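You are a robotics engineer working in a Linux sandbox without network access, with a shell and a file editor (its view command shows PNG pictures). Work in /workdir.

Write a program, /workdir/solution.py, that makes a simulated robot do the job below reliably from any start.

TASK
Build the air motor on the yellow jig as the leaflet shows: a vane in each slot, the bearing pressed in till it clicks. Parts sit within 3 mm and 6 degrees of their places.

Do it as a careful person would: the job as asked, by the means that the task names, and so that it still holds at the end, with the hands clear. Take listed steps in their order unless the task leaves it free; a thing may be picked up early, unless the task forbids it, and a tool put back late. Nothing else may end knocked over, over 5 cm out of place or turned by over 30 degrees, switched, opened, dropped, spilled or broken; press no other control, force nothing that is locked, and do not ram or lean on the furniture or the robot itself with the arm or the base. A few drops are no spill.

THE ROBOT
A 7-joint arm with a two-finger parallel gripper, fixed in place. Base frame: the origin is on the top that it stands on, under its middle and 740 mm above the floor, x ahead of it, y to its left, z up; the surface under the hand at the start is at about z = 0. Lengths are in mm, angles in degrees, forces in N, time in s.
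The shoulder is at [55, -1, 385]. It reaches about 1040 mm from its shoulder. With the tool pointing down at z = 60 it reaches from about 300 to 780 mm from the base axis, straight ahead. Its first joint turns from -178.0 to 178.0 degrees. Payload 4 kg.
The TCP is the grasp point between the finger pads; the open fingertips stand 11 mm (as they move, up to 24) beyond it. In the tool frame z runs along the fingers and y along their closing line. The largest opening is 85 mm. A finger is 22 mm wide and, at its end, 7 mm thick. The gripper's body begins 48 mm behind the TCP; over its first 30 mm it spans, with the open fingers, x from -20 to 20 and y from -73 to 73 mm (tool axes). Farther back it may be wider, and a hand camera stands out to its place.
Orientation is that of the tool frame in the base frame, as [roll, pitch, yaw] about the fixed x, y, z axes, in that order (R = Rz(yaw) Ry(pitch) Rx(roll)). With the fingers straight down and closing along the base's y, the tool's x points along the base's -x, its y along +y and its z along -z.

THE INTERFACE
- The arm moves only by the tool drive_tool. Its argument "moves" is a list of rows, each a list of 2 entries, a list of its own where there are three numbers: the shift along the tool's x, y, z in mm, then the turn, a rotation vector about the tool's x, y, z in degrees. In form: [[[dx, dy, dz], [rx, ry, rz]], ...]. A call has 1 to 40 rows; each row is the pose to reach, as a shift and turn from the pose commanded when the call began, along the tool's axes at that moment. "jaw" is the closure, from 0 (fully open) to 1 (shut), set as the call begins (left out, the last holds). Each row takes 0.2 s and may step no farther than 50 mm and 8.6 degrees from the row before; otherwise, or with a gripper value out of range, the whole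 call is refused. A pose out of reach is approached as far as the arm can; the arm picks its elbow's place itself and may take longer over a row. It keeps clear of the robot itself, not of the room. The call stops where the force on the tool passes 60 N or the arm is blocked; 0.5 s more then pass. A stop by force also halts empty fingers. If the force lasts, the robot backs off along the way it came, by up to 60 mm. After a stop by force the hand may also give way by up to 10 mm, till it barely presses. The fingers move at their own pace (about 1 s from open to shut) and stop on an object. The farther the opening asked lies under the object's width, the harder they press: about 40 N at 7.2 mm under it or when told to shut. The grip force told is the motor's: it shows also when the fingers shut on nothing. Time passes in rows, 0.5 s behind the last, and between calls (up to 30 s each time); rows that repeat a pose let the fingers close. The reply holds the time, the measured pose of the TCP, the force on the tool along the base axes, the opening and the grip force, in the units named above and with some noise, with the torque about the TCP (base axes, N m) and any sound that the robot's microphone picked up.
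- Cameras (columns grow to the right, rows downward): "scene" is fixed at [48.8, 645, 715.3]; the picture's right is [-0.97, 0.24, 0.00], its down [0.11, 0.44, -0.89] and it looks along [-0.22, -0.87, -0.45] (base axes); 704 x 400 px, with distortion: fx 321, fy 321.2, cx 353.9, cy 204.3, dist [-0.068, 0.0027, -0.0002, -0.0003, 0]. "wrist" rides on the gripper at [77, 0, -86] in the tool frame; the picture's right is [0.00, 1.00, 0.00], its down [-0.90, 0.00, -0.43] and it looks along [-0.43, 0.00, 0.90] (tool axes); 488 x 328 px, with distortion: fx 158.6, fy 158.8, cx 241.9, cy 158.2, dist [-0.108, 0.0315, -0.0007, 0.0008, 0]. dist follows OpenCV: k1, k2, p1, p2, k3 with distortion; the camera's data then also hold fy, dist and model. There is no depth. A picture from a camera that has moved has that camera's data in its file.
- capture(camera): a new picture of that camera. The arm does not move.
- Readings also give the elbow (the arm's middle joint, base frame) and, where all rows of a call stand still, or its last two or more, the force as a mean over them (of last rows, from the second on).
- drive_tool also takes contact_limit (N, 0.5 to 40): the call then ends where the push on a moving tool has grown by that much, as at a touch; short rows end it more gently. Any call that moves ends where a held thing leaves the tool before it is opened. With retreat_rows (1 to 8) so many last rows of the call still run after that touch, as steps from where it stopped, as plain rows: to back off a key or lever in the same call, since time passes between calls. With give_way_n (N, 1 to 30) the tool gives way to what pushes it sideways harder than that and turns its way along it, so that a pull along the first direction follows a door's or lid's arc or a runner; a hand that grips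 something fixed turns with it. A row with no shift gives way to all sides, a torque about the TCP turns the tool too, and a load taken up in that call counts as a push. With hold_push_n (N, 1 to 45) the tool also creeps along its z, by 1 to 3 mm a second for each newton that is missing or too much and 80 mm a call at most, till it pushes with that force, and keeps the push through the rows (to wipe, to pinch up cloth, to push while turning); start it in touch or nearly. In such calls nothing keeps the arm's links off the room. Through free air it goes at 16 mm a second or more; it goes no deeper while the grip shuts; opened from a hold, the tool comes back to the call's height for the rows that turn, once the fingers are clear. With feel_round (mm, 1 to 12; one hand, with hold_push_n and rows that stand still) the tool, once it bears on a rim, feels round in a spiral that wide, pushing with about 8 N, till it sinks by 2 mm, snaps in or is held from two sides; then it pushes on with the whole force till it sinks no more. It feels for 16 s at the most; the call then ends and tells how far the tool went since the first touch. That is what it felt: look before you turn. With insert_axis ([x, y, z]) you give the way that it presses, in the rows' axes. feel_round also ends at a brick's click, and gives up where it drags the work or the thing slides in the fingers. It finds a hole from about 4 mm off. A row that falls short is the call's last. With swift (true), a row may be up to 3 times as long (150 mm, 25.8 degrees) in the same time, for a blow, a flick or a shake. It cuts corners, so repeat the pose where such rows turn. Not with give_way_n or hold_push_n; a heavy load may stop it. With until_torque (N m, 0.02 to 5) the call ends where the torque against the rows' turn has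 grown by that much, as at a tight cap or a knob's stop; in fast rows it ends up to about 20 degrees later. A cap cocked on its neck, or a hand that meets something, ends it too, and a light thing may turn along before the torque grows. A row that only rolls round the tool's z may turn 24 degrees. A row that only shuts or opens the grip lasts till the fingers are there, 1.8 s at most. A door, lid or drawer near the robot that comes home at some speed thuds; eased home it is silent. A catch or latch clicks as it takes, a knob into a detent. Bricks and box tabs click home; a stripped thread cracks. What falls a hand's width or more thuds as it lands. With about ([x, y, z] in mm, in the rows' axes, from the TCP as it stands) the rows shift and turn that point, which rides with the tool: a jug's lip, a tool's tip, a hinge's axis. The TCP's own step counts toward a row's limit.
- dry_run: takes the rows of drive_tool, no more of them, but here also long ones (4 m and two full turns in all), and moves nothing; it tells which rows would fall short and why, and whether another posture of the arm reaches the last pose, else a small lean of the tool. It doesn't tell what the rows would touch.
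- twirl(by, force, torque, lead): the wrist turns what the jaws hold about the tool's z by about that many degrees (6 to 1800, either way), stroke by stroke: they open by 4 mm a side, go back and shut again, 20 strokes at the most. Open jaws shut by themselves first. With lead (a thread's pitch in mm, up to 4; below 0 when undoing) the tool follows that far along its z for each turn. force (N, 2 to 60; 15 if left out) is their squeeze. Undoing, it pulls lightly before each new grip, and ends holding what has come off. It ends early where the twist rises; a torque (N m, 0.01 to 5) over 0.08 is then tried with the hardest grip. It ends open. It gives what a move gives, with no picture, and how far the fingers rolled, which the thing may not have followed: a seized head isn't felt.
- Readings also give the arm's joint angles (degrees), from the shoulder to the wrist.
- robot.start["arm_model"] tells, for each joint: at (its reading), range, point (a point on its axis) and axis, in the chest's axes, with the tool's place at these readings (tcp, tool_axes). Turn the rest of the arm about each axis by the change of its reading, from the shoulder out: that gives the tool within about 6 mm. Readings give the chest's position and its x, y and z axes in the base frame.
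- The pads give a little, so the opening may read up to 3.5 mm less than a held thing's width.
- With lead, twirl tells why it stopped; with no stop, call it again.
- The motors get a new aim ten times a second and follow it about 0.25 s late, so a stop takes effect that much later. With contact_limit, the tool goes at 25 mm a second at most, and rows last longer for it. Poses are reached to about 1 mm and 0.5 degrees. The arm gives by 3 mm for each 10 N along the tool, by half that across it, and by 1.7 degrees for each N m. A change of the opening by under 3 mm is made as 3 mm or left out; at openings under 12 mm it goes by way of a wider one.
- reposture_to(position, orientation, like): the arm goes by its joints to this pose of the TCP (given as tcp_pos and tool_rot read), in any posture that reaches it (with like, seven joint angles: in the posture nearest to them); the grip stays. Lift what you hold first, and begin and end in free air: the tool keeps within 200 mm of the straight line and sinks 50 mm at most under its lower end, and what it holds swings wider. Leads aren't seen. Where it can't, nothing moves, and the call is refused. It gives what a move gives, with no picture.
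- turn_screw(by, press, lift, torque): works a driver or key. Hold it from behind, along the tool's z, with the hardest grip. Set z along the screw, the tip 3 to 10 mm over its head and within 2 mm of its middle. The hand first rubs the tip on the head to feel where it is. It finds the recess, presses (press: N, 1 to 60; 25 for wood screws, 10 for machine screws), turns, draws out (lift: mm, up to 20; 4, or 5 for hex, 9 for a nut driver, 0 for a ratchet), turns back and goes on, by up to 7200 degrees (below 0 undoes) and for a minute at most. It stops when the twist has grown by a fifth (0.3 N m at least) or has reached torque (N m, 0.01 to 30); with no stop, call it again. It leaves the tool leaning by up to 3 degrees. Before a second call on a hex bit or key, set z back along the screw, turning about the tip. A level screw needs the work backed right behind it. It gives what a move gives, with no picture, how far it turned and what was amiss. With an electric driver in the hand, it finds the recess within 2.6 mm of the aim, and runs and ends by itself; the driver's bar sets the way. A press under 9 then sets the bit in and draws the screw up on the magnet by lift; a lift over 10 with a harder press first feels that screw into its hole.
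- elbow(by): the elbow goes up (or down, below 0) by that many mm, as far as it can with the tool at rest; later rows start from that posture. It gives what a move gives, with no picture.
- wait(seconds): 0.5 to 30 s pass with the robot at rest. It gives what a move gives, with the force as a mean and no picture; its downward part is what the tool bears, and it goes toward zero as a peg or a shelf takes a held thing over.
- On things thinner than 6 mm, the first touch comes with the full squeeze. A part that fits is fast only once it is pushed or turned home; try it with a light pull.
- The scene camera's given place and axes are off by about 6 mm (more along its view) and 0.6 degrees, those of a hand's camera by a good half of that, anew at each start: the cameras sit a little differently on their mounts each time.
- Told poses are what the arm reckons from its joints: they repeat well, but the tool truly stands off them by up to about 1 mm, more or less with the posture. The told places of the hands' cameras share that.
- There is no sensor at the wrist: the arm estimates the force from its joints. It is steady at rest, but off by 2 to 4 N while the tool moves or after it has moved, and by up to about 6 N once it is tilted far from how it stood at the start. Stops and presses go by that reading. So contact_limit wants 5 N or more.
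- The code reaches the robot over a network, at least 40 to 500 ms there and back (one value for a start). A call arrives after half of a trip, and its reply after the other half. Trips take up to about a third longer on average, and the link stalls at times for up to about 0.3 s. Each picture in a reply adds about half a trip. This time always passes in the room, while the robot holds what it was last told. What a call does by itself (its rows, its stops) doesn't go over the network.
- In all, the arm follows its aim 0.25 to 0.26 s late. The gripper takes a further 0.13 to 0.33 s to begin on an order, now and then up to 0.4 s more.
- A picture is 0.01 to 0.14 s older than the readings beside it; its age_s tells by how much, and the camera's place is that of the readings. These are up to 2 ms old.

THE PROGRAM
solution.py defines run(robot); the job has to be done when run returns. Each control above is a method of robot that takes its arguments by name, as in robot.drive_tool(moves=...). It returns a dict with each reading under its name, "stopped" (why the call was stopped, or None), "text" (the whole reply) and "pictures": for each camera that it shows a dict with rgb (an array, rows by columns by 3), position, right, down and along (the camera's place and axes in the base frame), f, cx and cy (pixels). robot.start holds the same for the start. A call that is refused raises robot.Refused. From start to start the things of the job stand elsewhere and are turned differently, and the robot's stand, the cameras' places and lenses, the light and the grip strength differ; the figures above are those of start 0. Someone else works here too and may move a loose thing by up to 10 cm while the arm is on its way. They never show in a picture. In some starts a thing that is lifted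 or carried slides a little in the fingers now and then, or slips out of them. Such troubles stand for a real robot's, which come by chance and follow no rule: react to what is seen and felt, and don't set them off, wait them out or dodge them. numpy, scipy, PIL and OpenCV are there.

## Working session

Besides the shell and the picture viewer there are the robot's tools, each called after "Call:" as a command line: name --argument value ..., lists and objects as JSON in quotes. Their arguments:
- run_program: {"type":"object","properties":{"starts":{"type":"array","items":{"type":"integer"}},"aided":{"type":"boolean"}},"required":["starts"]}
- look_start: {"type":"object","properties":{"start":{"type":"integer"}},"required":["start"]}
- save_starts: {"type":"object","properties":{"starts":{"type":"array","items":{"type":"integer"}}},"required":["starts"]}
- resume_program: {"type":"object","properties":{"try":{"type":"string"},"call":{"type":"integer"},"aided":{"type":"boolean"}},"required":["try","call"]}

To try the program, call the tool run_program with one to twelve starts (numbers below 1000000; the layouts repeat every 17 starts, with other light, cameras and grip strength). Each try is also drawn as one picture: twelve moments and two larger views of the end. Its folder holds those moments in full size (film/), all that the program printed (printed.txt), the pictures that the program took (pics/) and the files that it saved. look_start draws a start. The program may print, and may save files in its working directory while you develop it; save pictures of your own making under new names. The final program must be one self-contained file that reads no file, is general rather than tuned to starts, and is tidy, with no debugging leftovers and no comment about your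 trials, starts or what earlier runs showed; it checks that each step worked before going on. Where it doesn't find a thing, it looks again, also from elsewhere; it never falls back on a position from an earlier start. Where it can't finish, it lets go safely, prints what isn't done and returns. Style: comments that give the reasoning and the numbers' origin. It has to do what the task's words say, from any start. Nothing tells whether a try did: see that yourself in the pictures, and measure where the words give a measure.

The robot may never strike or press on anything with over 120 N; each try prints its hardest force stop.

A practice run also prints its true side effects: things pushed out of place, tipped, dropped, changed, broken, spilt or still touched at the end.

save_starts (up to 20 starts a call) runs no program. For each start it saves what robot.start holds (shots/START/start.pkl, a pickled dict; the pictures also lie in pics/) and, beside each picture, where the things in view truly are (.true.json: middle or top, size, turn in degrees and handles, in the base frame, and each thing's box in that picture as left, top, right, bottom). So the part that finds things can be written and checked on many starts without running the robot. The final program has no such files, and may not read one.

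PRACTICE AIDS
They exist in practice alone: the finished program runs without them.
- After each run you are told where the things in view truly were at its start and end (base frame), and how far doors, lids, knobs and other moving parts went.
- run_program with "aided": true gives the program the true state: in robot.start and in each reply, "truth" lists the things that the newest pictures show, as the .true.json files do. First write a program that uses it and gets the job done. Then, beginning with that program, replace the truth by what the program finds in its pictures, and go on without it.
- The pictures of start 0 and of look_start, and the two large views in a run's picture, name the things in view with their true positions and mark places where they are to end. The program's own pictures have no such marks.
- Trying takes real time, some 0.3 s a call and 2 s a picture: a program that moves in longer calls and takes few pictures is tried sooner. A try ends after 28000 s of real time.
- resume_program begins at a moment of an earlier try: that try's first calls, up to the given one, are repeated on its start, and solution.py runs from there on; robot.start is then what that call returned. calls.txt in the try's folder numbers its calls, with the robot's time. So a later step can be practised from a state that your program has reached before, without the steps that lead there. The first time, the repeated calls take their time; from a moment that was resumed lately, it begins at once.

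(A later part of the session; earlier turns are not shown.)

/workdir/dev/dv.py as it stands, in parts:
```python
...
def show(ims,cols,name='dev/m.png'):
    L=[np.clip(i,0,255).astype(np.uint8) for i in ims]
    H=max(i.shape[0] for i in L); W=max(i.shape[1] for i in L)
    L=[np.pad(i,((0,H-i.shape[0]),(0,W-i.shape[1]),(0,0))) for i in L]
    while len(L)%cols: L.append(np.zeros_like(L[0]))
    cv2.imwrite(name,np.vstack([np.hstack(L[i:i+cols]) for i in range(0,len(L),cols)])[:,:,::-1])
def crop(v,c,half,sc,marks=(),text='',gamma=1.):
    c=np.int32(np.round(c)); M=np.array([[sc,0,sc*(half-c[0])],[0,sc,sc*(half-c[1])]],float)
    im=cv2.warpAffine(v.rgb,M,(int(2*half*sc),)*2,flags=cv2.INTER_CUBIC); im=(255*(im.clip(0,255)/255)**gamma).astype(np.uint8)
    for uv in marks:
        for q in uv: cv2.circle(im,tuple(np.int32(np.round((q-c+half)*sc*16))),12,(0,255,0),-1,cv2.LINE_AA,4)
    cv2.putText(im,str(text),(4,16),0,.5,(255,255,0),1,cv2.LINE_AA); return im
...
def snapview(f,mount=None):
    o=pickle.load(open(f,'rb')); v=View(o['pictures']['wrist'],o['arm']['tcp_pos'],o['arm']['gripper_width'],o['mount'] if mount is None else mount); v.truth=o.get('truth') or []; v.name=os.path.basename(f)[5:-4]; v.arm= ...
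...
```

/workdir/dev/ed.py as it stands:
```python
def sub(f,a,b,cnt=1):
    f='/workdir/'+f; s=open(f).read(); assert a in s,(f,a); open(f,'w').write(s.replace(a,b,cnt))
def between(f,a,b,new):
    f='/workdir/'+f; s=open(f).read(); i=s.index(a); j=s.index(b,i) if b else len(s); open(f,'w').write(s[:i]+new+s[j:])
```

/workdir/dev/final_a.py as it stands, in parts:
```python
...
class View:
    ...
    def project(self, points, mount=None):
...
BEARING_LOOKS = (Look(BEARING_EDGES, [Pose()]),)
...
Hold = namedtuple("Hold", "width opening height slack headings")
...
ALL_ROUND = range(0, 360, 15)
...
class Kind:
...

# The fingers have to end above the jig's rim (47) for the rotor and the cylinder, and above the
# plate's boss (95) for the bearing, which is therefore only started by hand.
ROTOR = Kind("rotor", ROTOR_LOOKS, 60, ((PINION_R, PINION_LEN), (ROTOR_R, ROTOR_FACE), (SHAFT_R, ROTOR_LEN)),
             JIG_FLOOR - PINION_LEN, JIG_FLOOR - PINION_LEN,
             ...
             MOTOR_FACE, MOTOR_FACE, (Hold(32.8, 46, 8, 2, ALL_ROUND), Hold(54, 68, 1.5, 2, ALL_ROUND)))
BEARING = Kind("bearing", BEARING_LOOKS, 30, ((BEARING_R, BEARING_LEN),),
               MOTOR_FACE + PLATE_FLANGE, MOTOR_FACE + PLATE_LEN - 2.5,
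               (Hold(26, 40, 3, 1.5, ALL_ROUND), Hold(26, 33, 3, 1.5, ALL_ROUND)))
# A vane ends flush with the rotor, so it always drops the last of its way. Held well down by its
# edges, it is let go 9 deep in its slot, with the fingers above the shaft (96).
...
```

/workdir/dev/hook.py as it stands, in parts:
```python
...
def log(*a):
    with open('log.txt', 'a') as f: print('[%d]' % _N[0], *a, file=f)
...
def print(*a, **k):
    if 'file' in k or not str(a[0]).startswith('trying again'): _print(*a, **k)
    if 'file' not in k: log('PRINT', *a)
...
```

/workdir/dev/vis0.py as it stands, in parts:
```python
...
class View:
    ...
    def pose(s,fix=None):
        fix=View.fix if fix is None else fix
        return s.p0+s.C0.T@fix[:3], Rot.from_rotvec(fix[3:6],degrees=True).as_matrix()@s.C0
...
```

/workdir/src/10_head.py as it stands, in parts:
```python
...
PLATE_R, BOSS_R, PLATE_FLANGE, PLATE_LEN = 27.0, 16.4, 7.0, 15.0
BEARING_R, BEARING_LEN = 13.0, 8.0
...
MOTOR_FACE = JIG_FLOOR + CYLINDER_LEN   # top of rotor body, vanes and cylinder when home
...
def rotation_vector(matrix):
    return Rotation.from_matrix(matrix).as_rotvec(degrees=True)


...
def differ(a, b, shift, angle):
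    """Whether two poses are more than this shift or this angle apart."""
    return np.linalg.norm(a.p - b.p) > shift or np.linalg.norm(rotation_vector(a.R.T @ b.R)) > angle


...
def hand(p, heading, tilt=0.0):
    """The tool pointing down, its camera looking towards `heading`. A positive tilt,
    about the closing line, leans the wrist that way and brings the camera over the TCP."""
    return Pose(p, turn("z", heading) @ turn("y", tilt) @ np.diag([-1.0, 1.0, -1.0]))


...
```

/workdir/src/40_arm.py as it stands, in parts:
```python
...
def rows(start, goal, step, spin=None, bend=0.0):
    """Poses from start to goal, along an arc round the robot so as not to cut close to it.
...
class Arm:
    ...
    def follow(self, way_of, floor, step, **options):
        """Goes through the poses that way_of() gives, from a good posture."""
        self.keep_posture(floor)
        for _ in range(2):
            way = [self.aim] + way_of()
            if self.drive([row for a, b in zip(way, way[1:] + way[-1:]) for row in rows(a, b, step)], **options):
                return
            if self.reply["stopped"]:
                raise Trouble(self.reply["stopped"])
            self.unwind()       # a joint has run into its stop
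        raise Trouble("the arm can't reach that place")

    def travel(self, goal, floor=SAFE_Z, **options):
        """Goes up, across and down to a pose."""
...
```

```bash
cd /workdir && cp -r src dev/src_v6 && grep -n "only started by hand" -B2 -A12 src/*.py | head -30; python3 - <<'E'
exec(open('dev/ed.py').read())
import glob
f=[g for g in glob.glob('src/*.py') if 'only started by hand' in open(g).read()][0]
sub(f,"""# The fingers have to end above the jig's rim (47) for the rotor and the cylinder, and above the
# plate's boss (95) for the bearing, which is therefore only started by hand.
""","""# The fingers have to end above the jig's rim (47) for the rotor and the cylinder.
""")
sub(f,"""BEARING = Kind("bearing", BEARING_LOOKS, 30, ((BEARING_R, BEARING_LEN),),
               MOTOR_FACE + PLATE_FLANGE, MOTOR_FACE + PLATE_LEN - 2.5,
               (Hold(26, 40, 3, 1.5, ALL_ROUND), Hold(26, 33, 3, 1.5, ALL_ROUND)))
""","""# The pads ride up over a bearing unless they cover about 4.5 of its 8, so they are set to cover 5 to 6.
# They then land on the plate's boss when it is 2 deep in that, and it drops the rest of the way.
BEARING = Kind("bearing", BEARING_LOOKS, 30, ((BEARING_R, BEARING_LEN),),
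               MOTOR_FACE + PLATE_FLANGE, MOTOR_FACE + PLATE_LEN - 2.0,
               (Hold(26, 40, 2, 1, ALL_ROUND), Hold(26, 33, 2, 1, ALL_ROUND)))
""")
sub('src/40_arm.py',"""for row in rows(a, b, step)], **options):
                return
""","""for row in rows(a, b, step)], **options):
                log('  rest', self.pose.p - self.aim.p, round(np.linalg.norm(rotation_vector(self.pose.R.T @ self.aim.R)), 1), 'RESYNC' * int(differ(self.pose, self.aim, 1.5, 1.5)))  # dev
                # At rest in free air the tool is within about 1 of the commanded pose. If it seems
                # not to be, a push has left that pose beyond the measured one, and `aim` is wrong.
                if differ(self.pose, self.aim, 1.5, 1.5):
                    self.aim = self.pose
                return
""")
E
bash dev/mk.sh; cat dev/sum.py | head -30
```

```text
src/36_kinds.py-41-
src/36_kinds.py-42-# The fingers have to end above the jig's rim (47) for the rotor and the cylinder, and above the
src/36_kinds.py:43:# plate's boss (95) for the bearing, which is therefore only started by hand.
src/36_kinds.py-44-ROTOR = Kind("rotor", ROTOR_LOOKS, 60, ((PINION_R, PINION_LEN), (ROTOR_R, ROTOR_FACE), (SHAFT_R, ROTOR_LEN)),
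src/36_kinds.py-45-             JIG_FLOOR - PINION_LEN, JIG_FLOOR - PINION_LEN,
src/36_kinds.py-46-             (Hold(35.4, 56, 34, 8, ALL_ROUND), Hold(35.4, 46, 42, 4, ALL_ROUND)))
src/36_kinds.py-47-CYLINDER = Kind("cylinder", CYLINDER_LOOKS, 360, ((CYLINDER_R, CYLINDER_LEN),), JIG_FLOOR, JIG_FLOOR,
src/36_kinds.py-48-                (Hold(54, 74, 14, 8, ALL_ROUND), Hold(54, 64, 22, 4, ALL_ROUND)))
src/36_kinds.py-49-PLATE = Kind("end plate", PLATE_LOOKS, 360, ((PLATE_R, PLATE_FLANGE), (BOSS_R, PLATE_LEN)),
src/36_kinds.py-50-             MOTOR_FACE, MOTOR_FACE, (Hold(32.8, 46, 8, 2, ALL_ROUND), Hold(54, 68, 1.5, 2, ALL_ROUND)))
src/36_kinds.py-51-BEARING = Kind("bearing", BEARING_LOOKS, 30, ((BEARING_R, BEARING_LEN),),
src/36_kinds.py-52-               MOTOR_FACE + PLATE_FLANGE, MOTOR_FACE + PLATE_LEN - 2.5,
src/36_kinds.py-53-               (Hold(26, 40, 3, 1.5, ALL_ROUND), Hold(26, 33, 3, 1.5, ALL_ROUND)))
src/36_kinds.py-54-# A vane ends flush with the rotor, so it always drops the last of its way. Held well down by its
src/36_kinds.py-55-# edges, it is let go 9 deep in its slot, with the fingers above the shaft (96).
built
import sys,glob,re
for d in sorted(glob.glob(f'runs/{sys.argv[1]}_*')):
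    o=[]
    for l in open(d+'/log.txt'):
        n=l[1:l.index(']')]
        if 'PRINT' in l: o.append(n+':'+l.split('PRINT')[1].strip().replace('trying again: ','!').replace('the ','')[:34])
        elif 'DROP' in l: o.append('DROP'+l.split('at')[1].strip())
        elif 'left the tool' in l: o.append('SLIP')
        elif 'measure vane' in l:
            m=re.search(r'\[([^\]]*)\] \S+ share (\S+) (tilt \d+ roll \d+)?',l.split('measure vane')[1]); t=re.search(r'true-est \[([^\]]*)\]',l)
            o.append('V(z%.0f %s %s e%s)'%(float(m[1].split()[2]),m[2],(m[3] or '').replace('tilt ','t').replace(' roll ','r'),'%.0f'%sum(float(x)**2 for x in t[1].split())**.5 if t else '?'))
        elif 'route vane' in l: o.append('w'+l.split(' w ')[1].split('.')[0]+'>'+l.split('to [')[1].split(']')[0].split()[2].split('.')[0])
        elif '] tap (' in l and float(re.search(r'left (\S+)',l)[1])>5: o.append('x')
        elif 'survey {' in l: o.append('S')
    s=re.sub(r'(( \S+)\2{2,})',lambda m:m[2]+'*%d'%(len(m[1])//len(m[2])),' '+' '.join(o))
    print(d[5:],s[:int(sys.argv[2]) if len(sys.argv)>2 else 900])
```

Call:
run_program --starts '[99,96,65,82,80,87,103,104]' --aided true

```text
start 99: the program ran to its end; ended at 1268 s after 328 calls; force stops 0; side effects: none; picture: runs/058_start99/film.png
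truly, at the start (base frame, mm): slotted rotor middle [571.0, -203.0, 38.0], turned -47.0 degrees; motor cylinder middle [478.0, -27.0, 19.0], turned 165.0 degrees; fibre vane middle [378.0, -304.0, 25.0], turned 19.0 degrees; fibre vane middle [390.0, -338.0, 25.0], turned 19.0 degrees; fibre vane middle [401.0, -372.0, 25.0], turned 19.0 degrees; fibre vane middle [413.0, -406.0, 25.0], turned 19.0 degrees; fibre vane middle [425.0, -440.0, 25.0], turned 19.0 degrees; fibre vane middle [437.0, -474.0, 25.0], turned 19.0 degrees; end plate middle [725.0, -509.0, 8.0], turned 166.0 degrees; rotor bearing middle [679.0, -372.0, 4.0], turned 90.0 degrees; rotor block middle [354.0, 0.0, 15.0], turned -45.0 degrees; leaflet middle [649.0, 75.0, 133.0], turned -39.0 degrees; vane rack middle [407.0, -389.0, 10.0], turned -71.0 degrees
truly, at the end (base frame, mm): slotted rotor middle [453.0, -184.0, 58.0], turned 15.0 degrees; motor cylinder middle [453.0, -184.0, 61.0], turned -45.0 degrees; end plate middle [452.0, -184.0, 88.0], turned -44.0 degrees; rotor bearing middle [679.0, -372.0, 4.0], turned 90.0 degrees; vane rack middle [407.0, -389.0, 10.0], turned -71.0 degrees
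Stopped: the bearing won't go into its place. Not done: bearing, pressing the bearing in.

start 96: the program ran to its end; ended at 2169 s after 692 calls; force stops 0; side effects: none; picture: runs/058_start96/film.png
truly, at the start (base frame, mm): slotted rotor middle [451.0, 175.0, 38.0], turned 68.0 degrees; motor cylinder middle [291.0, -107.0, 19.0], turned -58.0 degrees; fibre vane middle [590.0, -10.0, 25.0], turned 90.0 degrees; fibre vane middle [626.0, -10.0, 25.0], turned 90.0 degrees; fibre vane middle [662.0, -10.0, 25.0], turned 90.0 degrees; fibre vane middle [698.0, -10.0, 25.0], turned 90.0 degrees; fibre vane middle [734.0, -10.0, 25.0], turned 90.0 degrees; fibre vane middle [770.0, -10.0, 25.0], turned 90.0 degrees; end plate middle [792.0, 176.0, 8.0], turned -160.0 degrees; rotor bearing middle [668.0, -120.0, 4.0], turned 109.0 degrees; vane rack middle [680.0, -10.0, 10.0], turned 0.0 degrees
truly, at the end (base frame, mm): slotted rotor middle [449.0, 40.0, 64.0], turned -83.0 degrees; motor cylinder middle [450.0, 40.0, 61.0], turned 2.0 degrees; end plate middle [527.0, -66.0, 8.0], turned -68.0 degrees; rotor bearing middle [668.0, -120.0, 4.0], turned 109.0 degrees; vane rack middle [680.0, -10.0, 10.0], turned 0.0 degrees; rotor block middle [250.0, 100.0, 15.0], turned 0.0 degrees; leaflet middle [501.0, 369.0, 133.0], turned 4.0 degrees
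Stopped: the end plate won't go into its place. Not done: end plate, bearing, pressing the bearing in.

start 65: the program ran to its end; ended at 1490 s after 455 calls; force stops 0; side effects: none; picture: runs/058_start65/film.png
truly, at the start (base frame, mm): slotted rotor middle [571.0, -203.0, 38.0], turned -47.0 degrees; motor cylinder middle [478.0, -27.0, 19.0], turned 165.0 degrees; fibre vane middle [378.0, -304.0, 25.0], turned 19.0 degrees; fibre vane middle [390.0, -338.0, 25.0], turned 19.0 degrees; fibre vane middle [401.0, -372.0, 25.0], turned 19.0 degrees; fibre vane middle [413.0, -406.0, 25.0], turned 19.0 degrees; fibre vane middle [425.0, -440.0, 25.0], turned 19.0 degrees; fibre vane middle [437.0, -474.0, 25.0], turned 19.0 degrees; end plate middle [725.0, -509.0, 8.0], turned 166.0 degrees; rotor bearing middle [679.0, -372.0, 4.0], turned 90.0 degrees; leaflet middle [649.0, 75.0, 133.0], turned -39.0 degrees; rotor block middle [354.0, 0.0, 15.0], turned -45.0 degrees
truly, at the end (base frame, mm): slotted rotor middle [453.0, -184.0, 58.0], turned 16.0 degrees; motor cylinder middle [453.0, -184.0, 61.0], turned -45.0 degrees; end plate middle [453.0, -183.0, 88.0], turned -43.0 degrees; rotor bearing middle [679.0, -372.0, 4.0], turned 90.0 degrees; vane rack middle [407.0, -389.0, 10.0], turned -71.0 degrees
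Stopped: the bearing won't go into its place. Not done: bearing, pressing the bearing in.

start 82: the program ran to its end; ended at 1094 s after 288 calls; force stops 0; side effects: none; picture: runs/058_start82/film.png
truly, at the start (base frame, mm): slotted rotor middle [571.0, -203.0, 38.0], turned -47.0 degrees; motor cylinder middle [478.0, -27.0, 19.0], turned 165.0 degrees; fibre vane middle [413.0, -406.0, 25.0], turned 19.0 degrees; fibre vane middle [425.0, -440.0, 25.0], turned 19.0 degrees; fibre vane middle [437.0, -474.0, 25.0], turned 19.0 degrees; end plate middle [725.0, -509.0, 8.0], turned 166.0 degrees; rotor bearing middle [679.0, -372.0, 4.0], turned 90.0 degrees; vane rack middle [407.0, -389.0, 10.0], turned -71.0 degrees; rotor block middle [354.0, 0.0, 15.0], turned -45.0 degrees
truly, at the end (base frame, mm): slotted rotor middle [453.0, -184.0, 58.0], turned 16.0 degrees; motor cylinder middle [453.0, -184.0, 61.0], turned -45.0 degrees; end plate middle [453.0, -184.0, 88.0], turned -44.0 degrees; rotor bearing middle [679.0, -372.0, 4.0], turned 90.0 degrees; vane rack middle [407.0, -389.0, 10.0], turned -71.0 degrees
Stopped: the bearing won't go into its place. Not done: bearing, pressing the bearing in.

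start 80: the program ran to its end; ended at 1056 s after 264 calls; force stops 0; side effects: none; picture: runs/058_start80/film.png
truly, at the start (base frame, mm): slotted rotor middle [597.0, -254.0, 38.0], turned 72.0 degrees; motor cylinder middle [273.0, -223.0, 19.0], turned -160.0 degrees; fibre vane middle [630.0, -470.0, 25.0], turned 55.0 degrees; fibre vane middle [659.0, -490.0, 25.0], turned 55.0 degrees; end plate middle [484.0, -317.0, 8.0], turned -133.0 degrees; rotor bearing middle [413.0, -400.0, 4.0], turned -133.0 degrees; vane rack middle [585.0, -439.0, 10.0], turned -35.0 degrees
truly, at the end (base frame, mm): slotted rotor middle [417.0, -219.0, 58.0], turned 135.0 degrees; motor cylinder middle [418.0, -219.0, 61.0], turned -45.0 degrees; end plate middle [417.0, -219.0, 88.0], turned -43.0 degrees; rotor bearing middle [413.0, -400.0, 4.0], turned -133.0 degrees; vane rack middle [585.0, -439.0, 10.0], turned -35.0 degrees; rotor block middle [318.0, -35.0, 15.0], turned -45.0 degrees; leaflet middle [629.0, -4.0, 133.0], turned -48.0 degrees
Stopped: the bearing won't go into its place. Not done: bearing, pressing the bearing in.

start 87: the program ran to its end; ended at 1012 s after 267 calls; force stops 0; side effects: none; picture: runs/058_start87/film.png
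truly, at the start (base frame, mm): slotted rotor middle [335.0, -153.0, 46.0], turned 58.0 degrees; motor cylinder middle [251.0, -202.0, 19.0], turned 54.0 degrees; fibre vane middle [519.0, -232.0, 25.0], turned 46.0 degrees; fibre vane middle [545.0, -257.0, 25.0], turned 46.0 degrees; fibre vane middle [571.0, -282.0, 25.0], turned 46.0 degrees; fibre vane middle [597.0, -307.0, 25.0], turned 46.0 degrees; fibre vane middle [623.0, -332.0, 25.0], turned 46.0 degrees; fibre vane middle [649.0, -357.0, 25.0], turned 46.0 degrees; end plate middle [366.0, -316.0, 8.0], turned 174.0 degrees; rotor bearing middle [533.0, -64.0, 4.0], turned -140.0 degrees; leaflet middle [538.0, 120.0, 133.0], turned -43.0 degrees; vane rack middle [584.0, -295.0, 10.0], turned -44.0 degrees; rotor block middle [283.0, 0.0, 15.0], turned -45.0 degrees
truly, at the end (base frame, mm): slotted rotor middle [382.0, -184.0, 58.0], turned -44.0 degrees; motor cylinder middle [382.0, -184.0, 61.0], turned -46.0 degrees; end plate middle [382.0, -184.0, 88.0], turned -44.0 degrees; rotor bearing middle [533.0, -64.0, 4.0], turned -140.0 degrees; leaflet middle [538.0, 120.0, 133.0], turned -43.0 degrees; vane rack middle [584.0, -294.0, 10.0], turned -44.0 degrees; rotor block middle [283.0, 0.0, 15.0], turned -45.0 degrees
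Stopped: the bearing won't go into its place. Not done: bearing, pressing the bearing in.

start 103: the program ran to its end; ended at 1144 s after 329 calls; force stops 0; side effects: none; picture: runs/058_start103/film.png
truly, at the start (base frame, mm): slotted rotor middle [381.0, -291.0, 38.0], turned -26.0 degrees; motor cylinder middle [483.0, 52.0, 19.0], turned -14.0 degrees; fibre vane middle [738.0, -394.0, 25.0], turned 73.0 degrees; end plate middle [542.0, -484.0, 8.0], turned 125.0 degrees; rotor bearing middle [483.0, -285.0, 4.0], turned -175.0 degrees; vane rack middle [651.0, -369.0, 10.0], turned -17.0 degrees; rotor block middle [354.0, 0.0, 15.0], turned -45.0 degrees; leaflet middle [755.0, 4.0, 133.0], turned -45.0 degrees
truly, at the end (base frame, mm): slotted rotor middle [453.0, -183.0, 58.0], turned 74.0 degrees; motor cylinder middle [453.0, -184.0, 61.0], turned -45.0 degrees; end plate middle [452.0, -183.0, 88.0], turned -43.0 degrees; rotor bearing middle [483.0, -285.0, 4.0], turned -175.0 degrees; vane rack middle [651.0, -369.0, 10.0], turned -17.0 degrees; rotor block middle [354.0, 0.0, 15.0], turned -45.0 degrees; leaflet middle [755.0, 4.0, 133.0], turned -45.0 degrees
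Stopped: the bearing won't go into its place. Not done: bearing, pressing the bearing in.

start 104: the program ran to its end; ended at 1179 s after 303 calls; force stops 0; side effects: none; picture: runs/058_start104/film.png
truly, at the start (base frame, mm): slotted rotor middle [335.0, -153.0, 46.0], turned 58.0 degrees; motor cylinder middle [251.0, -202.0, 19.0], turned 54.0 degrees; fibre vane middle [519.0, -232.0, 25.0], turned 46.0 degrees; fibre vane middle [545.0, -257.0, 25.0], turned 46.0 degrees; fibre vane middle [571.0, -282.0, 25.0], turned 46.0 degrees; fibre vane middle [597.0, -307.0, 25.0], turned 46.0 degrees; fibre vane middle [623.0, -332.0, 25.0], turned 46.0 degrees; fibre vane middle [649.0, -357.0, 25.0], turned 46.0 degrees; end plate middle [366.0, -316.0, 8.0], turned 174.0 degrees; rotor bearing middle [533.0, -64.0, 4.0], turned -140.0 degrees; leaflet middle [538.0, 120.0, 133.0], turned -43.0 degrees; rotor block middle [283.0, 0.0, 15.0], turned -45.0 degrees; vane rack middle [584.0, -295.0, 10.0], turned -44.0 degrees
truly, at the end (base frame, mm): slotted rotor middle [382.0, -184.0, 58.0], turned 74.0 degrees; motor cylinder middle [382.0, -184.0, 61.0], turned -44.0 degrees; end plate middle [382.0, -184.0, 88.0], turned -44.0 degrees; rotor bearing middle [533.0, -64.0, 4.0], turned -140.0 degrees; leaflet middle [538.0, 120.0, 133.0], turned -43.0 degrees; vane rack middle [584.0, -294.0, 10.0], turned -44.0 degrees; rotor block middle [283.0, 0.0, 15.0], turned -45.0 degrees
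Stopped: the bearing won't go into its place. Not done: bearing, pressing the bearing in.
```

```bash
cd /workdir; cp dev/final_a.py solution.py; for d in runs/058_*; do echo "$d: $(grep PRINT $d/log.txt | sed 's/\[[0-9]*\] PRINT //' | sort | uniq -c | tr '\n' ';' | cut -c1-400)"; done; echo; grep -v "  rest" runs/058_start96/log.txt | cut -c1-210 | head -60
```

```text
runs/058_start103:       1 Stopped: the bearing won't go into its place. Not done: bearing, pressing the bearing in.;      1 trying again: stopped in row 5: the held thing left the tool; the commanded pose is now the measured one;      1 trying again: stopped in row 9: the held thing left the tool; the commanded pose is now the measured one;     14 trying again: there is no room to take hold of the bearing;
runs/058_start104:       1 Stopped: the bearing won't go into its place. Not done: bearing, pressing the bearing in.;      1 trying again: stopped in row 16: the held thing left the tool; the commanded pose is now the measured one;     14 trying again: there is no room to take hold of the bearing;
runs/058_start65:       1 Stopped: the bearing won't go into its place. Not done: bearing, pressing the bearing in.;      2 trying again: stopped in row 17: the held thing left the tool; the commanded pose is now the measured one;     14 trying again: there is no room to take hold of the bearing;
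runs/058_start80:       1 Stopped: the bearing won't go into its place. Not done: bearing, pressing the bearing in.;     14 trying again: there is no room to take hold of the bearing;
runs/058_start82:       1 Stopped: the bearing won't go into its place. Not done: bearing, pressing the bearing in.;     14 trying again: there is no room to take hold of the bearing;
runs/058_start87:       1 Stopped: the bearing won't go into its place. Not done: bearing, pressing the bearing in.;     14 trying again: there is no room to take hold of the bearing;
runs/058_start96:       1 Stopped: the end plate won't go into its place. Not done: end plate, bearing, pressing the bearing in.;      1 trying again: stopped in row 1: the held thing left the tool; the commanded pose is now the measured one;      2 trying again: stopped in row 9: the held thing left the tool; the commanded pose is now the measured one;     10 trying again: the end plate doesn't go in;      1 tryin
runs/058_start99:       1 Stopped: the bearing won't go into its place. Not done: bearing, pressing the bearing in.;     14 trying again: there is no room to take hold of the bearing;

[8] jig [449.9  39.3   0. ] 0.1 mount [ 0.9  1.5 -1.6 -0.2 -0.1 -0.2] share 0.95
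[16] survey {'rotor': [0.83, 0.56], 'cylinder': [0.85, 0.49], 'end plate': [0.86, 0.45], 'bearing': [0.63, 0.31], 'vane': [0.35, 0.35], 'rack': [0.75, 0.26], 'block': [0.74, 0.47]}
[18] measure rotor [450.6 174.7  38. ] 7.6 share 0.78  | true-est [0.4 0.3 0. ] yaw 0 tilt 0 [0.78, 0.78, 0.52]
[18] route rotor w 35.4 56 to [449.9  39.3  20. ] [(-1, 0), (69, 0)]
[18] take: left -0.2 err [-0.  -0.1 -0.2] F [-1.1, -0.1, 1.0]
[18]   shut 36.0
[19]   hold first share 0.65 shift [-0.4  0.3 -0. ] turn [-0.  -0.   0.6] | true-est [0.4 0.3 0. ] yaw 0 tilt 0
[19] set_in rotor 0.0 left 29.2 err [ 0.5 -0.5] F [-0.7, -0.3, -2.3]
[19]   felt: ['the tool went since the first touch: [2.2, 1.5, -0.7]']
[19]   left 28.5 err [2.8 1. ]
[20]   hold hover share 0.49 shift [1.3 0.7 2.7] turn [-0.8  1.   3.4] | true-est [ 0.6  3.3 -7.5] yaw 0 tilt 19
[20] set_in rotor 2.5 left 28.5 err [ 1.1 -1.4] F [-1.1, 0.5, -3.3]
[20]   felt: ['the tool went since the first touch: [-0.8, 3.8, -1.3]']
[20]   left 27.0 err [0.6 2.6]
[21]   hold hover share 0.39 shift [-0.2  0.  -1. ] turn [ 0.3 -0.1 -1.3] | true-est [ 0.2  4.  -7.3] yaw 2 tilt 25
[21] set_in rotor -2.5 left 27.1 err [-0.9  0.9] F [-0.7, -0.4, -0.9]
[21]   felt: ['the tool went since the first touch: [-4.3, 1.1, -1.7]']
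[21]   left 25.1 err [-4.6  2.2]
[21]   felt: ['the tool went since the first touch: [-2.3, -3.0, -1.1]']
[21]   left 24.2 err [-7.1 -1.1]
[22]   hold hover share 0.28 shift [ 0.8 -0.1 -2.8] turn [0.1 0.5 0.3] | true-est [ 1.   5.4 -6.1] yaw 5 tilt 33
[22] PRINT trying again: the rotor doesn't go in
[24] measure rotor [432.  165.3  17.7] 113.7 share 0.74 tilt 90 roll 22 | true-est [5.  4.7 0.3] yaw -2 tilt 90 [0.33, 0.27, 0.27, 0.33, 0.31, 0.74, 0.65]
[24] route rotor w 35.4 52 to [539.2 181.9  17.7] [(0, 0), (-54, 0)]
[24] take: left -0.9 err [-0.5 -0.7 -0.9] F [-1.3, -0.3, -0.9]
[24]   shut 35.6
[26] measure rotor [556.7 163.4  17.7] 54.1 share 0.71 tilt 90 roll 26 | true-est [ 6.3 -1.4  0.3] yaw -0 tilt 90 [0.25, 0.1, 0.15, 0.21, 0.19, 0.71, 0.66]
[26] route rotor w 35.4 52 to [449.9  39.3  20. ] [(-52, -45), (-72, 45)]
[26] take: left 0.1 err [ 0.1 -0.   0.1] F [-1.0, -4.8, -1.9]
[26]   shut 36.0
[26] set_in rotor 0.0 left 0.1 err [0.3 0.4] F [-0.2, 1.8, 3.4]
[26]   elbow [49.7, 44.7, 12.9, 119.9, 55.2, 43.6, -154.0] [0.5 0.1 0. ]
[28] measure rotor [449.7  40.5  58.3] 9.5 share 0.77  | true-est [0.3 0.5 5.7] yaw -0 tilt 180 [0.77, 0.77, 0.57]
[28]   elbow [-9.5, 34.6, -21.0, 115.0, 21.1, 34.0, 69.8] [-0.1  0.9 -0.1]
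[30] measure cylinder [ 291.1 -107.5   19. ] -57.7 share 0.99  | true-est [-0.1  0.5  0. ] yaw -0 tilt 0 [0.99, 0.99, 0.99]
[30] route cylinder w 54 74 to [449.9  39.3  42. ] [(12, -10), (39, -10)]
[30] take: left 0.7 err [ 0.3 -0.5  0.7] F [-0.3, -1.7, -0.6]
[30]   shut 54.0
[31]   hold first share 0.77 shift [-1.4  0.2  0.3] turn [ 0.2 -0.   0.9] | true-est [-0. -0. -0.] yaw -0 tilt 0
[31] set_in cylinder 0.0 left -0.2 err [ 0.  -0.9] F [-3.8, -2.1, 0.1]
[33] measure cylinder [450.4  39.6  61.7] 1.9 share 0.91  | true-est [-0.4  0.4 -0.7] yaw -2 tilt 0 [0.91, 0.91, 0.75]
[35] motor [-0.4  0.7] yaw 9.4 share 0.82 litter 0 [] | V 
[35] turn -9 w 12.8 err [ 0.5 -0.4  0. ] F [-1.9, 0.8, 0.5] [-0.22, -0.15, -0.04]
[35]   turned [ 0.3 -0.5  0. ] 0.1 F [-1.5, -0.2, 1.0] [-0.05, 0.01, 0.18]
[35]   turned [ 0.5 -0.4  0. ] 0.0 F [-0.6, 0.1, 0.5] [0.01, -0.09, -0.06]
[37] motor [-0.1 -0.6] yaw -0.7 share 0.85 litter 0 [] 
[39] measure rack [679.9 -10.5   0. ] -0.1 share 0.98
[39] route vane w 3.0 14.0 to [443.6  50.1  49.8] [(-90, 0), (-69, 0)]
[39] take: left 0.5 err [-0.  -0.8  0.5] F [-1.9, 0.5, 0.7]
[39]   shut 3.2
[39] tap (0.0, 0.0) z 50 left 0.0 F [-0.6  0.6  0.5]
[41] motor [ 0.3 -1.2] yaw -0.5 share 0.82 litter 0 ['119:12.2'] | V 118:12.5
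[43] measure rack [679.7 -10.5   0. ] 0.0 share 0.99
[43] route vane w 3.0 14.0 to [456.5  49.7  49.8] [(-88, 0), (52, 0)]
[43] take: left 0.4 err [ 0.3 -0.3  0.4] F [-1.2, 0.6, 0.3]
[43]   shut 3.2
[43] tap (0.0, 0.0) z 50 left -0.2 F [ 1.4 -0.4  0.8]
[45] motor [ 0.2 -0.9] yaw -1.7 share 0.82 litter 0 ['58:12.9', '118:12.4'] | V 56:13.0 118:12.5
[47] measure rack [679.8 -10.6   0. ] 0.0 share 1.00
[47] route vane w 3.0 14.0 to [437.3  39.2  49.8] [(-90, 0), (-8, 0)]
```

```bash
cd /workdir && python3 - <<'E'
import glob,re,numpy as np
v=[]
for f in sorted(glob.glob('runs/058_*/log.txt')):
    L=open(f).readlines()
    for i,l in enumerate(L):
        m=re.search(r'  rest \[([^\]]*)\] (\S+)',l)
        if m:
            v.append([float(x) for x in m.group(1).split()]+[float(m.group(2))])
            if 'RESYNC' in l: print(f[5:17],l.strip(),'| before:',L[i-1].strip()[:70],'| after:',L[i+1].strip()[:70])
v=np.array(v); print(len(v),v.mean(0),v.std(0),np.percentile(np.linalg.norm(v[:,:3],axis=1),[50,90,99]))
E
```

```text
058_start82/ [65]   rest [-0.3  0.3 -1.6] 0.2 RESYNC | before: [65] PRINT trying again: there is no room to take hold of the bearing | after: [66]   rest [ 0.2  0.  -0.1] 0.2
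058_start96/ [22]   rest [-0.  -0.1 -4.4] 0.2 RESYNC | before: [22]   hold hover share 0.28 shift [ 0.8 -0.1 -2.8] turn [0.1 0.5 0.3] | after: [22] PRINT trying again: the rotor doesn't go in
058_start96/ [24]   rest [1.3 0.7 0.2] 0.2 RESYNC | before: [24] route rotor w 35.4 52 to [539.2 181.9  17.7] [(0, 0), (-54, 0)] | after: [24] take: left -0.9 err [-0.5 -0.7 -0.9] F [-1.3, -0.3, -0.9]
058_start96/ [24]   rest [ 0.1 -1.   1.2] 0.3 RESYNC | before: [24]   shut 35.6 | after: [24]   rest [ 0.6 -0.5 -0.5] 0.3
058_start96/ [29]   rest [-0.6  1.5 -0.1] 0.3 RESYNC | before: [28]   rest [-0.3  1.1  0.5] 0.3 | after: [30] measure cylinder [ 291.1 -107.5   19. ] -57.7 share 0.99  | true-
058_start96/ [45]   rest [ 0.6 -1.   1. ] 0.1 RESYNC | before: [45] motor [ 0.2 -0.9] yaw -1.7 share 0.82 litter 0 ['58:12.9', '118:1 | after: [46]   rest [-0.5 -0.1 -0.6] 0.3
058_start96/ [98]   rest [ 1.  -1.5 -3.2] 0.4 RESYNC | before: [98]   hold hover share 0.83 shift [ 0.2 -0.3 -1.1] turn [-1.1  1.2 -0 | after: [98] PRINT trying again: the end plate doesn't go in
058_start96/ [104]   rest [-2.   0.2 -4.5] 1.0 RESYNC | before: [104]   hold hover share 0.83 shift [-0.2 -0.3 -1.4] turn [-0.6 -0.  - | after: [104] PRINT trying again: the end plate doesn't go in
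058_start96/ [107]   rest [ 1.2 -0.8  1.1] 0.3 RESYNC | before: [107]   hold first share 0.75 shift [-0.3  0.2  0. ] turn [ 0.  -0.    | after: [107] set_in end plate 0.0 left 20.7 err [0.5 0.9] F [-0.7, 0.1, 0.7]
058_start96/ [149]   rest [-0.9 -1.4 -0.2] 0.3 RESYNC | before: [149] measure end plate [586.2  55.6  12.4] 136.5 share 0.18 tilt 90 r | after: [150]   rest [0.1 0.1 0.2] 0.3
058_start99/ [70]   rest [ 1.   0.2 -1.2] 0.2 RESYNC | before: [70] motor [ 0.9 -0.2] yaw -0.4 share 0.73 litter 0 ['119:12.9', '179: | after: [71]   rest [-0.4  0.4  0.4] 0.1
058_start99/ [73]   rest [-0.8 -0.7  1.8] 0.6 RESYNC | before: [73]   hold first share 0.82 shift [0.3 0.2 0.1] turn [-0.4  0.   0.7] | after: [73] set_in end plate 0.0 left 0.6 err [ 0.1 -0.2] F [0.8, -0.4, 1.6]
1005 [-0.07880597 -0.10248756 -0.09144279  0.19552239] [0.39071126 0.42639736 0.45167065 0.09778569] [0.6        1.05733229 1.53544299]
```

```bash
cd /workdir && sed -n 30,60p dev/dv.py; cat > dev/t63.py <<'E'
exec(open('dev/dv.py').read())
ims=[]
for n in range(19,29):
    f=glob.glob(f'runs/058_start96/snap_{n:03d}*')[0]; v=snapview(f)
    T=[t for t in v.truth if t['name']=='slotted rotor'][0]
    if n==23: print(T)
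    c=v.project(np.array(T['centre'],float))
    ims.append(crop(v,c,50,3.4,text=f"{n} tilt {T['tilt']}",gamma=.7))
show(ims,5)
E
python3 dev/t63.py; grep -H "measure rotor.*tilt [6-9][0-9] roll\|measure rotor.*tilt 1[01][0-9] roll" runs/0[3-5]*/log.txt | sed 's/log.txt//' | cut -c6-150 | awk '{for(i=1;i<=NF;i++) if($i=="share" && $(i+1)>0.58) print}'
```

```text
class Data:
    def __init__(s,n):
        s.n=n; s.d=[d for d in glob.glob(f'runs/01[123]_start{n}')][0]
        p,y,s.mount=pickle.load(open(s.d+'/jig.pkl','rb')); s.jig=standing(*p,y)
        s.survey=[snapview(f) for f in sorted(glob.glob(s.d+'/snap_*survey.pkl'))]
        s.T={}; s.vanes={}
        for v in s.survey:
            for t in v.truth:
                if t['name']=='fibre vane': s.vanes[tuple(t['centre'])]=t
                else: s.T[t['name']]=t
    def close(s,k): return [snapview(f) for f in sorted(glob.glob(s.d+f'/snap_{k}[0-9].pkl'))]
    def calib(s): return [snapview(f,s.mount) for f in sorted(glob.glob(s.d+'/snap_*measure_jig.pkl'))]
NAME=dict(R='slotted rotor',C='motor cylinder',E='end plate',B='rotor bearing',V='vane rack',K='rotor block',L='leaflet')

def log(*a): print(*a)
def truth(*a): return ''
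import re
def run_jig(d):
    l=[l for l in open(d+'/log.txt') if '] jig ' in l][0]; m=re.search(r'jig \[([^\]]*)\] (\S+)',l)
    J=standing(*map(float,m[1].split()),float(m[2]))
    for f in sorted(glob.glob(d+'/snap_*survey.pkl'))[:8]:
        for t in pickle.load(open(f,'rb')).get('truth') or []:
            if t['name']=='leaflet': return J if J.inverse()(t['centre'])[1]>0 else standing(*J.p,J.yaw+180)
def groups(d,tag):
    F=sorted(glob.glob(d+'/snap_*.pkl')); G=[]; ends={int(l[1:l.index(']')]) for l in open(d+'/log.txt') if '] '+tag in l}
    cur=[]
    for f in F:
        n=int(f.split('snap_')[1][:3]) if f.split('snap_')[1][:3].isdigit() else -1
        cur=cur+[f] if ('survey' if tag=='survey' else 'views_of-measure') in f else []
        if n in ends and cur: G.append(cur if tag=='survey' else cur[-3:]); cur=[]
    return G
{'name': 'slotted rotor', 'centre': [437.0, 170.0, 18.0], 'size': [36.0, 36.0, 76.0], 'yaw': 112.0, 'tilt': 90, 'foot_top_z': [-7.0, 43.0]}
030_start9/:[18] measure rotor [ 590.8 -278.8   17.7] 56.3 share 0.71 tilt 90 roll 44 | true-est [0.2 0.8 0.3] yaw -0 tilt 90 [0.2, 0.19, 0.21, 0
030_start9/:[21] measure rotor [ 417.3 -344.3   17.7] 84.5 share 0.78 tilt 90 roll 19 | true-est [ 0.7 -0.7  0.3] yaw 0 tilt 90 [0.18, 0.16, 0.16
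036_start0/:[32] measure rotor [ 318.  -348.8   17.7] 23.5 share 0.71 tilt 90 roll 69 | true-est [ 0.  -0.2  0.3] yaw -1 tilt 90 [0.17, 0.14, 0.1
036_start0/:[34] measure rotor [ 338.5 -480.7   19.3] -36.5 share 0.61 tilt 92 roll 7 | true-est [ 0.5  0.7 -1.3] yaw -1 tilt 90 [0.09, 0.06, 0.0
036_start10/:[31] measure rotor [ 311.3 -348.8   17.6] -152.0 share 0.64 tilt 90 roll 6 | true-est [ 1.7 -0.2  0.4] yaw -1 tilt 90 [0.1, 0.13, 0.
036_start10/:[33] measure rotor [ 431.3 -418.9   17.5] -152.4 share 0.63 tilt 90 roll 13 | true-est [ 0.7 -0.1  0.5] yaw 0 tilt 90 [0.11, 0.05, 0
036_start12/:[35] measure rotor [ 255.7 -122.5   17.7] 50.4 share 0.60 tilt 90 roll 43 | true-est [-0.7 -0.5  0.3] yaw 2 tilt 90 [0.26, 0.16, 0.1
036_start12/:[37] measure rotor [475.  -77.8  19.6] 21.2 share 0.68 tilt 91 roll 53 | true-est [-0.   0.8 -1.6] yaw -0 tilt 90 [0.21, 0.23, 0.2, 
036_start13/:[31] measure rotor [587.3 -58.5  17.6] -92.7 share 0.73 tilt 90 roll 63 | true-est [-0.3 -0.5  0.4] yaw 1 tilt 90 [0.14, 0.16, 0.13,
036_start2/:[31] measure rotor [ 204.4 -334.4   17.4] -117.1 share 0.69 tilt 90 roll 34 | true-est [-0.4 -0.6  0.6] yaw -1 tilt 90 [0.19, 0.09, 0
036_start7/:[31] measure rotor [ 245.1 -350.5   17.6] -163.3 share 0.60 tilt 90 roll 61 | true-est [1.9 0.5 0.4] yaw 0 tilt 90 [0.13, 0.09, 0.09,
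036_start7/:[33] measure rotor [ 339.4 -310.    17.7] -103.9 share 0.66 tilt 90 roll 66 | true-est [ 0.6 -0.   0.3] yaw -0 tilt 90 [0.1, 0.07, 0.
036_start8/:[35] measure rotor [ 326.2 -336.6   17.7] -122.4 share 0.75 tilt 90 roll 19 | true-est [-0.2  0.6  0.3] yaw 0 tilt 90 [0.17, 0.13, 0.
036_start8/:[37] measure rotor [ 328.2 -465.5   17.6] -153.4 share 0.67 tilt 90 roll 40 | true-est [-1.2 -0.5  0.4] yaw 0 tilt 90 [0.15, 0.13, 0.
038_start10/:[35] measure rotor [593.2 -24.8  18.9] -87.7 share 0.59 tilt 87 roll 19 | true-est [-5.2  0.8 -0.9] yaw 1 tilt 90 [0.14, 0.11, 0.21,
038_start12/:[35] measure rotor [ 342.4 -169.2   17.7] -95.2 share 0.64 tilt 90 roll 20 | true-est [ 0.6 -0.8  0.3] yaw 1 tilt 90 [0.17, 0.13, 0.
038_start12/:[37] measure rotor [ 342.1 -169.9   17.4] -94.5 share 0.75 tilt 90 roll 78 | true-est [ 0.9 -0.1  0.6] yaw 0 tilt 90 [0.1, 0.07, 0.0
038_start12/:[39] measure rotor [ 344.5 -171.4   22.7] -94.5 share 0.60 tilt 94 roll 18 | true-est [-1.5  1.4 -4.7] yaw 1 tilt 90 [0.12, 0.11, 0.
038_start12/:[41] measure rotor [471.6 -77.3  18.8] -117.1 share 0.70 tilt 92 roll 77 | true-est [ 0.4  1.3 -0.8] yaw -9 tilt 90 [0.1, 0.13, 0.09
038_start12/:[43] measure rotor [ 572.3 -177.4   19.5] -95.7 share 0.72 tilt 92 roll 18 | true-est [-0.3  1.4 -1.5] yaw -0 tilt 90 [0.13, 0.09, 0
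038_start13/:[35] measure rotor [675.6 -52.1  17.6] 58.0 share 0.67 tilt 90 roll 83 | true-est [-0.6 -1.9  0.4] yaw 1 tilt 90 [0.26, 0.2, 0.21, 0
038_start13/:[37] measure rotor [674.6 -53.4  17.7] 59.3 share 0.74 tilt 90 roll 89 | true-est [ 0.4 -0.6  0.3] yaw -0 tilt 90 [0.21, 0.21, 0.21,
038_start13/:[39] measure rotor [674.9 -53.2  17.7] 59.4 share 0.75 tilt 90 roll 89 | true-est [ 0.1 -0.8  0.3] yaw -0 tilt 90 [0.21, 0.22, 0.19,
038_start13/:[41] measure rotor [674.8 -53.   17.7] 59.4 share 0.80 tilt 90 roll 88 | true-est [ 0.2 -1.   0.3] yaw -0 tilt 90 [0.18, 0.18, 0.14,
038_start13/:[43] measure rotor [674.9 -53.2  17.7] 59.1 share 0.78 tilt 90 roll 88 | true-est [ 0.1 -0.8  0.3] yaw -0 tilt 90 [0.16, 0.16, 0.17,
038_start13/:[45] measure rotor [674.7 -53.3  17.7] 59.1 share 0.75 tilt 90 roll 89 | true-est [ 0.3 -0.7  0.3] yaw -0 tilt 90 [0.15, 0.17, 0.21,
038_start13/:[47] measure rotor [674.8 -53.4  17.7] 59.3 share 0.77 tilt 90 roll 89 | true-est [ 0.2 -0.6  0.3] yaw -0 tilt 90 [0.14, 0.18, 0.18,
038_start13/:[49] measure rotor [674.6 -53.4  17.7] 59.6 share 0.77 tilt 90 roll 90 | true-est [ 0.4 -0.6  0.3] yaw -1 tilt 90 [0.21, 0.14, 0.15,
038_start13/:[51] measure rotor [675.  -53.7  17.7] 59.3 share 0.71 tilt 90 roll 89 | true-est [ 0.  -0.3  0.3] yaw -0 tilt 90 [0.19, 0.17, 0.21,
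038_start13/:[53] measure rotor [674.8 -53.2  17.7] 59.0 share 0.77 tilt 90 roll 88 | true-est [ 0.2 -0.8  0.3] yaw -0 tilt 90 [0.23, 0.2, 0.14, 
038_start13/:[55] measure rotor [675.  -53.5  17.7] 59.2 share 0.77 tilt 90 roll 89 | true-est [ 0.  -0.5  0.3] yaw -0 tilt 90 [0.27, 0.14, 0.21,
038_start13/:[57] measure rotor [674.5 -53.2  17.7] 59.1 share 0.76 tilt 90 roll 89 | true-est [ 0.5 -0.8  0.3] yaw -0 tilt 90 [0.17, 0.22, 0.16,
038_start13/:[59] measure rotor [674.8 -53.2  17.7] 59.4 share 0.77 tilt 90 roll 89 | true-est [ 0.2 -0.8  0.3] yaw -0 tilt 90 [0.18, 0.2, 0.17, 
038_start2/:[35] measure rotor [ 485.6 -133.7   17.7] -72.3 share 0.83 tilt 90 roll 49 | true-est [ 0.4 -0.3  0.3] yaw 0 tilt 90 [0.16, 0.2, 0.27
038_start7/:[41] measure rotor [ 252.5 -367.    17.5] 170.8 share 0.68 tilt 90 roll 77 | true-est [ 0.5 -0.   0.5] yaw -1 tilt 90 [0.14, 0.12, 0.
039_start10/:[35] measure rotor [ 597.8 -354.8   17.7] -110.5 share 0.68 tilt 90 roll 65 | true-est [ 0.2 -0.2  0.3] yaw -0 tilt 90 [0.16, 0.2, 0
039_start12/:[35] measure rotor [491.3 -93.1  17.5] -26.0 share 0.61 tilt 90 roll 59 | true-est [-0.3  2.1  0.5] yaw -0 tilt 90 [0.1, 0.1, 0.13, 
039_start13/:[35] measure rotor [ 316.9 -103.2   17.7] 76.0 share 0.72 tilt 90 roll 67 | true-est [ 0.1 -0.8  0.3] yaw 1 tilt 90 [0.23, 0.17, 0.1
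039_start13/:[37] measure rotor [ 356.8 -276.6   17.7] 136.7 share 0.66 tilt 90 roll 64 | true-est [ 0.2 -1.4  0.3] yaw -1 tilt 90 [0.1, 0.09, 0.
039_start2/:[37] measure rotor [201.  -48.8  17.5] 38.6 share 0.69 tilt 90 roll 75 | true-est [ 0.  -0.2  0.5] yaw -1 tilt 90 [0.17, 0.14, 0.21, 
039_start2/:[39] measure rotor [ 209.8 -351.3   17.4] 68.0 share 0.70 tilt 90 roll 78 | true-est [-0.8 -0.7  0.6] yaw 0 tilt 90 [0.16, 0.15, 0.13
039_start5/:[35] measure rotor [ 549.8 -275.6   17.4] -151.1 share 0.69 tilt 90 roll 33 | true-est [-1.8 -0.4  0.6] yaw 1 tilt 90 [0.15, 0.18, 0.
039_start5/:[37] measure rotor [ 242.  -352.9   17.6] -121.5 share 0.70 tilt 90 roll 27 | true-est [-1.  -0.1  0.4] yaw 1 tilt 90 [0.14, 0.12, 0.
039_start5/:[39] measure rotor [ 240.9 -353.7   17.7] -120.9 share 0.74 tilt 90 roll 89 | true-est [0.1 0.7 0.3] yaw -0 tilt 90 [0.14, 0.14, 0.14
039_start7/:[35] measure rotor [ 374.5 -142.8   17.7] 58.6 share 0.65 tilt 90 roll 26 | true-est [1.5 1.8 0.3] yaw 1 tilt 90 [0.17, 0.26, 0.22, 0
039_start7/:[37] measure rotor [ 254.2 -367.    17.7] 31.1 share 0.70 tilt 90 roll 22 | true-est [ 1.8 -0.   0.3] yaw -2 tilt 90 [0.16, 0.18, 0.1
039_start7/:[43] measure rotor [ 271.1 -362.7   17.5] 47.3 share 0.65 tilt 90 roll 9 | true-est [-0.1 -0.3  0.5] yaw -1 tilt 90 [0.2, 0.26, 0.26,
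039_start8/:[35] measure rotor [ 451.8 -164.2   17.7] 66.4 share 0.74 tilt 90 roll 69 | true-est [0.2 0.2 0.3] yaw 1 tilt 90 [0.22, 0.2, 0.23, 0.
039_start8/:[37] measure rotor [ 567.9 -223.8   17.7] -22.9 share 0.72 tilt 90 roll 65 | true-est [ 0.1 -0.2  0.3] yaw -1 tilt 90 [0.19, 0.23, 0.
039_start8/:[49] measure rotor [ 514.2 -182.5   17.7] -30.3 share 0.73 tilt 90 roll 67 | true-est [-0.2  0.5  0.3] yaw -1 tilt 90 [0.21, 0.29, 0.
040_start26/:[18] measure rotor [ 591.1 -278.7   17.7] 56.1 share 0.79 tilt 90 roll 43 | true-est [-0.1  0.7  0.3] yaw -0 tilt 90 [0.16, 0.17, 0.
040_start26/:[20] measure rotor [ 416.9 -346.    17.7] 85.3 share 0.81 tilt 90 roll 42 | true-est [0.1 0.  0.3] yaw 1 tilt 90 [0.17, 0.16, 0.16, 
043_start43/:[18] measure rotor [ 591.4 -278.5   17.7] 56.2 share 0.82 tilt 90 roll 43 | true-est [-0.4  0.5  0.3] yaw -0 tilt 90 [0.19, 0.18, 0.
043_start43/:[20] measure rotor [ 416.6 -346.4   17.7] 85.1 share 0.78 tilt 90 roll 42 | true-est [-0.6 -0.6  0.3] yaw 1 tilt 90 [0.2, 0.2, 0.13,
043_start45/:[24] measure rotor [410.8 155.7  17.7] 115.3 share 0.60 tilt 90 roll 20 | true-est [4.2 5.3 0.3] yaw -1 tilt 90 [0.23, 0.27, 0.2, 0.
043_start45/:[26] measure rotor [444.5 166.4  25.6] -103.3 share 0.60 tilt 90 roll 39 | true-est [-4.5 -0.4 -7.6] yaw 0 tilt 90 [0.22, 0.15, 0.22
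045_start60/:[18] measure rotor [ 590.8 -278.    17.7] 56.1 share 0.65 tilt 90 roll 43 | true-est [0.2 0.  0.3] yaw -0 tilt 90 [0.19, 0.19, 0.17,
045_start60/:[20] measure rotor [ 417.1 -346.6   17.7] 85.6 share 0.67 tilt 90 roll 46 | true-est [-0.1  0.6  0.3] yaw 0 tilt 90 [0.19, 0.23, 0.1
048_start77/:[18] measure rotor [ 591.4 -279.7   17.7] 55.9 share 0.74 tilt 90 roll 44 | true-est [-0.4  1.7  0.3] yaw 0 tilt 90 [0.21, 0.22, 0.2
048_start77/:[30] measure rotor [ 430.3 -349.7   23. ] 74.7 share 0.60 tilt 77 roll 20 | true-est [-3.3  2.7 -5. ] yaw 10 tilt 90 [0.24, 0.24, 0.
048_start77/:[35] measure rotor [ 426.3 -350.8   17.6] 79.0 share 0.83 tilt 90 roll 74 | true-est [-0.3 -0.2  0.4] yaw 1 tilt 90 [0.18, 0.18, 0.2
048_start77/:[37] measure rotor [ 288.6 -360.9   17.7] 19.8 share 0.70 tilt 90 roll 26 | true-est [1.4 0.9 0.3] yaw -1 tilt 90 [0.17, 0.2, 0.17, 
048_start77/:[53] measure rotor [ 415.5 -378.2   17.6] 15.7 share 0.68 tilt 90 roll 39 | true-est [2.5 2.2 0.4] yaw -6 tilt 90 [0.23, 0.2, 0.17, 
048_start77/:[55] measure rotor [ 290.7 -360.2   17.7] -134.0 share 0.79 tilt 90 roll 88 | true-est [0.3 1.2 0.3] yaw 28 tilt 90 [0.24, 0.25, 0.2
053_start80/:[35] measure rotor [ 547.6 -146.1   17.7] 118.2 share 0.86 tilt 90 roll 2 | true-est [0.4 0.1 0.3] yaw -0 tilt 90 [0.27, 0.2, 0.25, 
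053_start80/:[37] measure rotor [461.5 -62.6  17.7] 27.9 share 0.78 tilt 90 roll 65 | true-est [0.5 0.6 0.3] yaw 0 tilt 90 [0.25, 0.24, 0.26, 0.2
058_start96/:[24] measure rotor [432.  165.3  17.7] 113.7 share 0.74 tilt 90 roll 22 | true-est [5.  4.7 0.3] yaw -2 tilt 90 [0.33, 0.27, 0.27, 0
058_start96/:[26] measure rotor [556.7 163.4  17.7] 54.1 share 0.71 tilt 90 roll 26 | true-est [ 6.3 -1.4  0.3] yaw -0 tilt 90 [0.25, 0.1, 0.15, 
```

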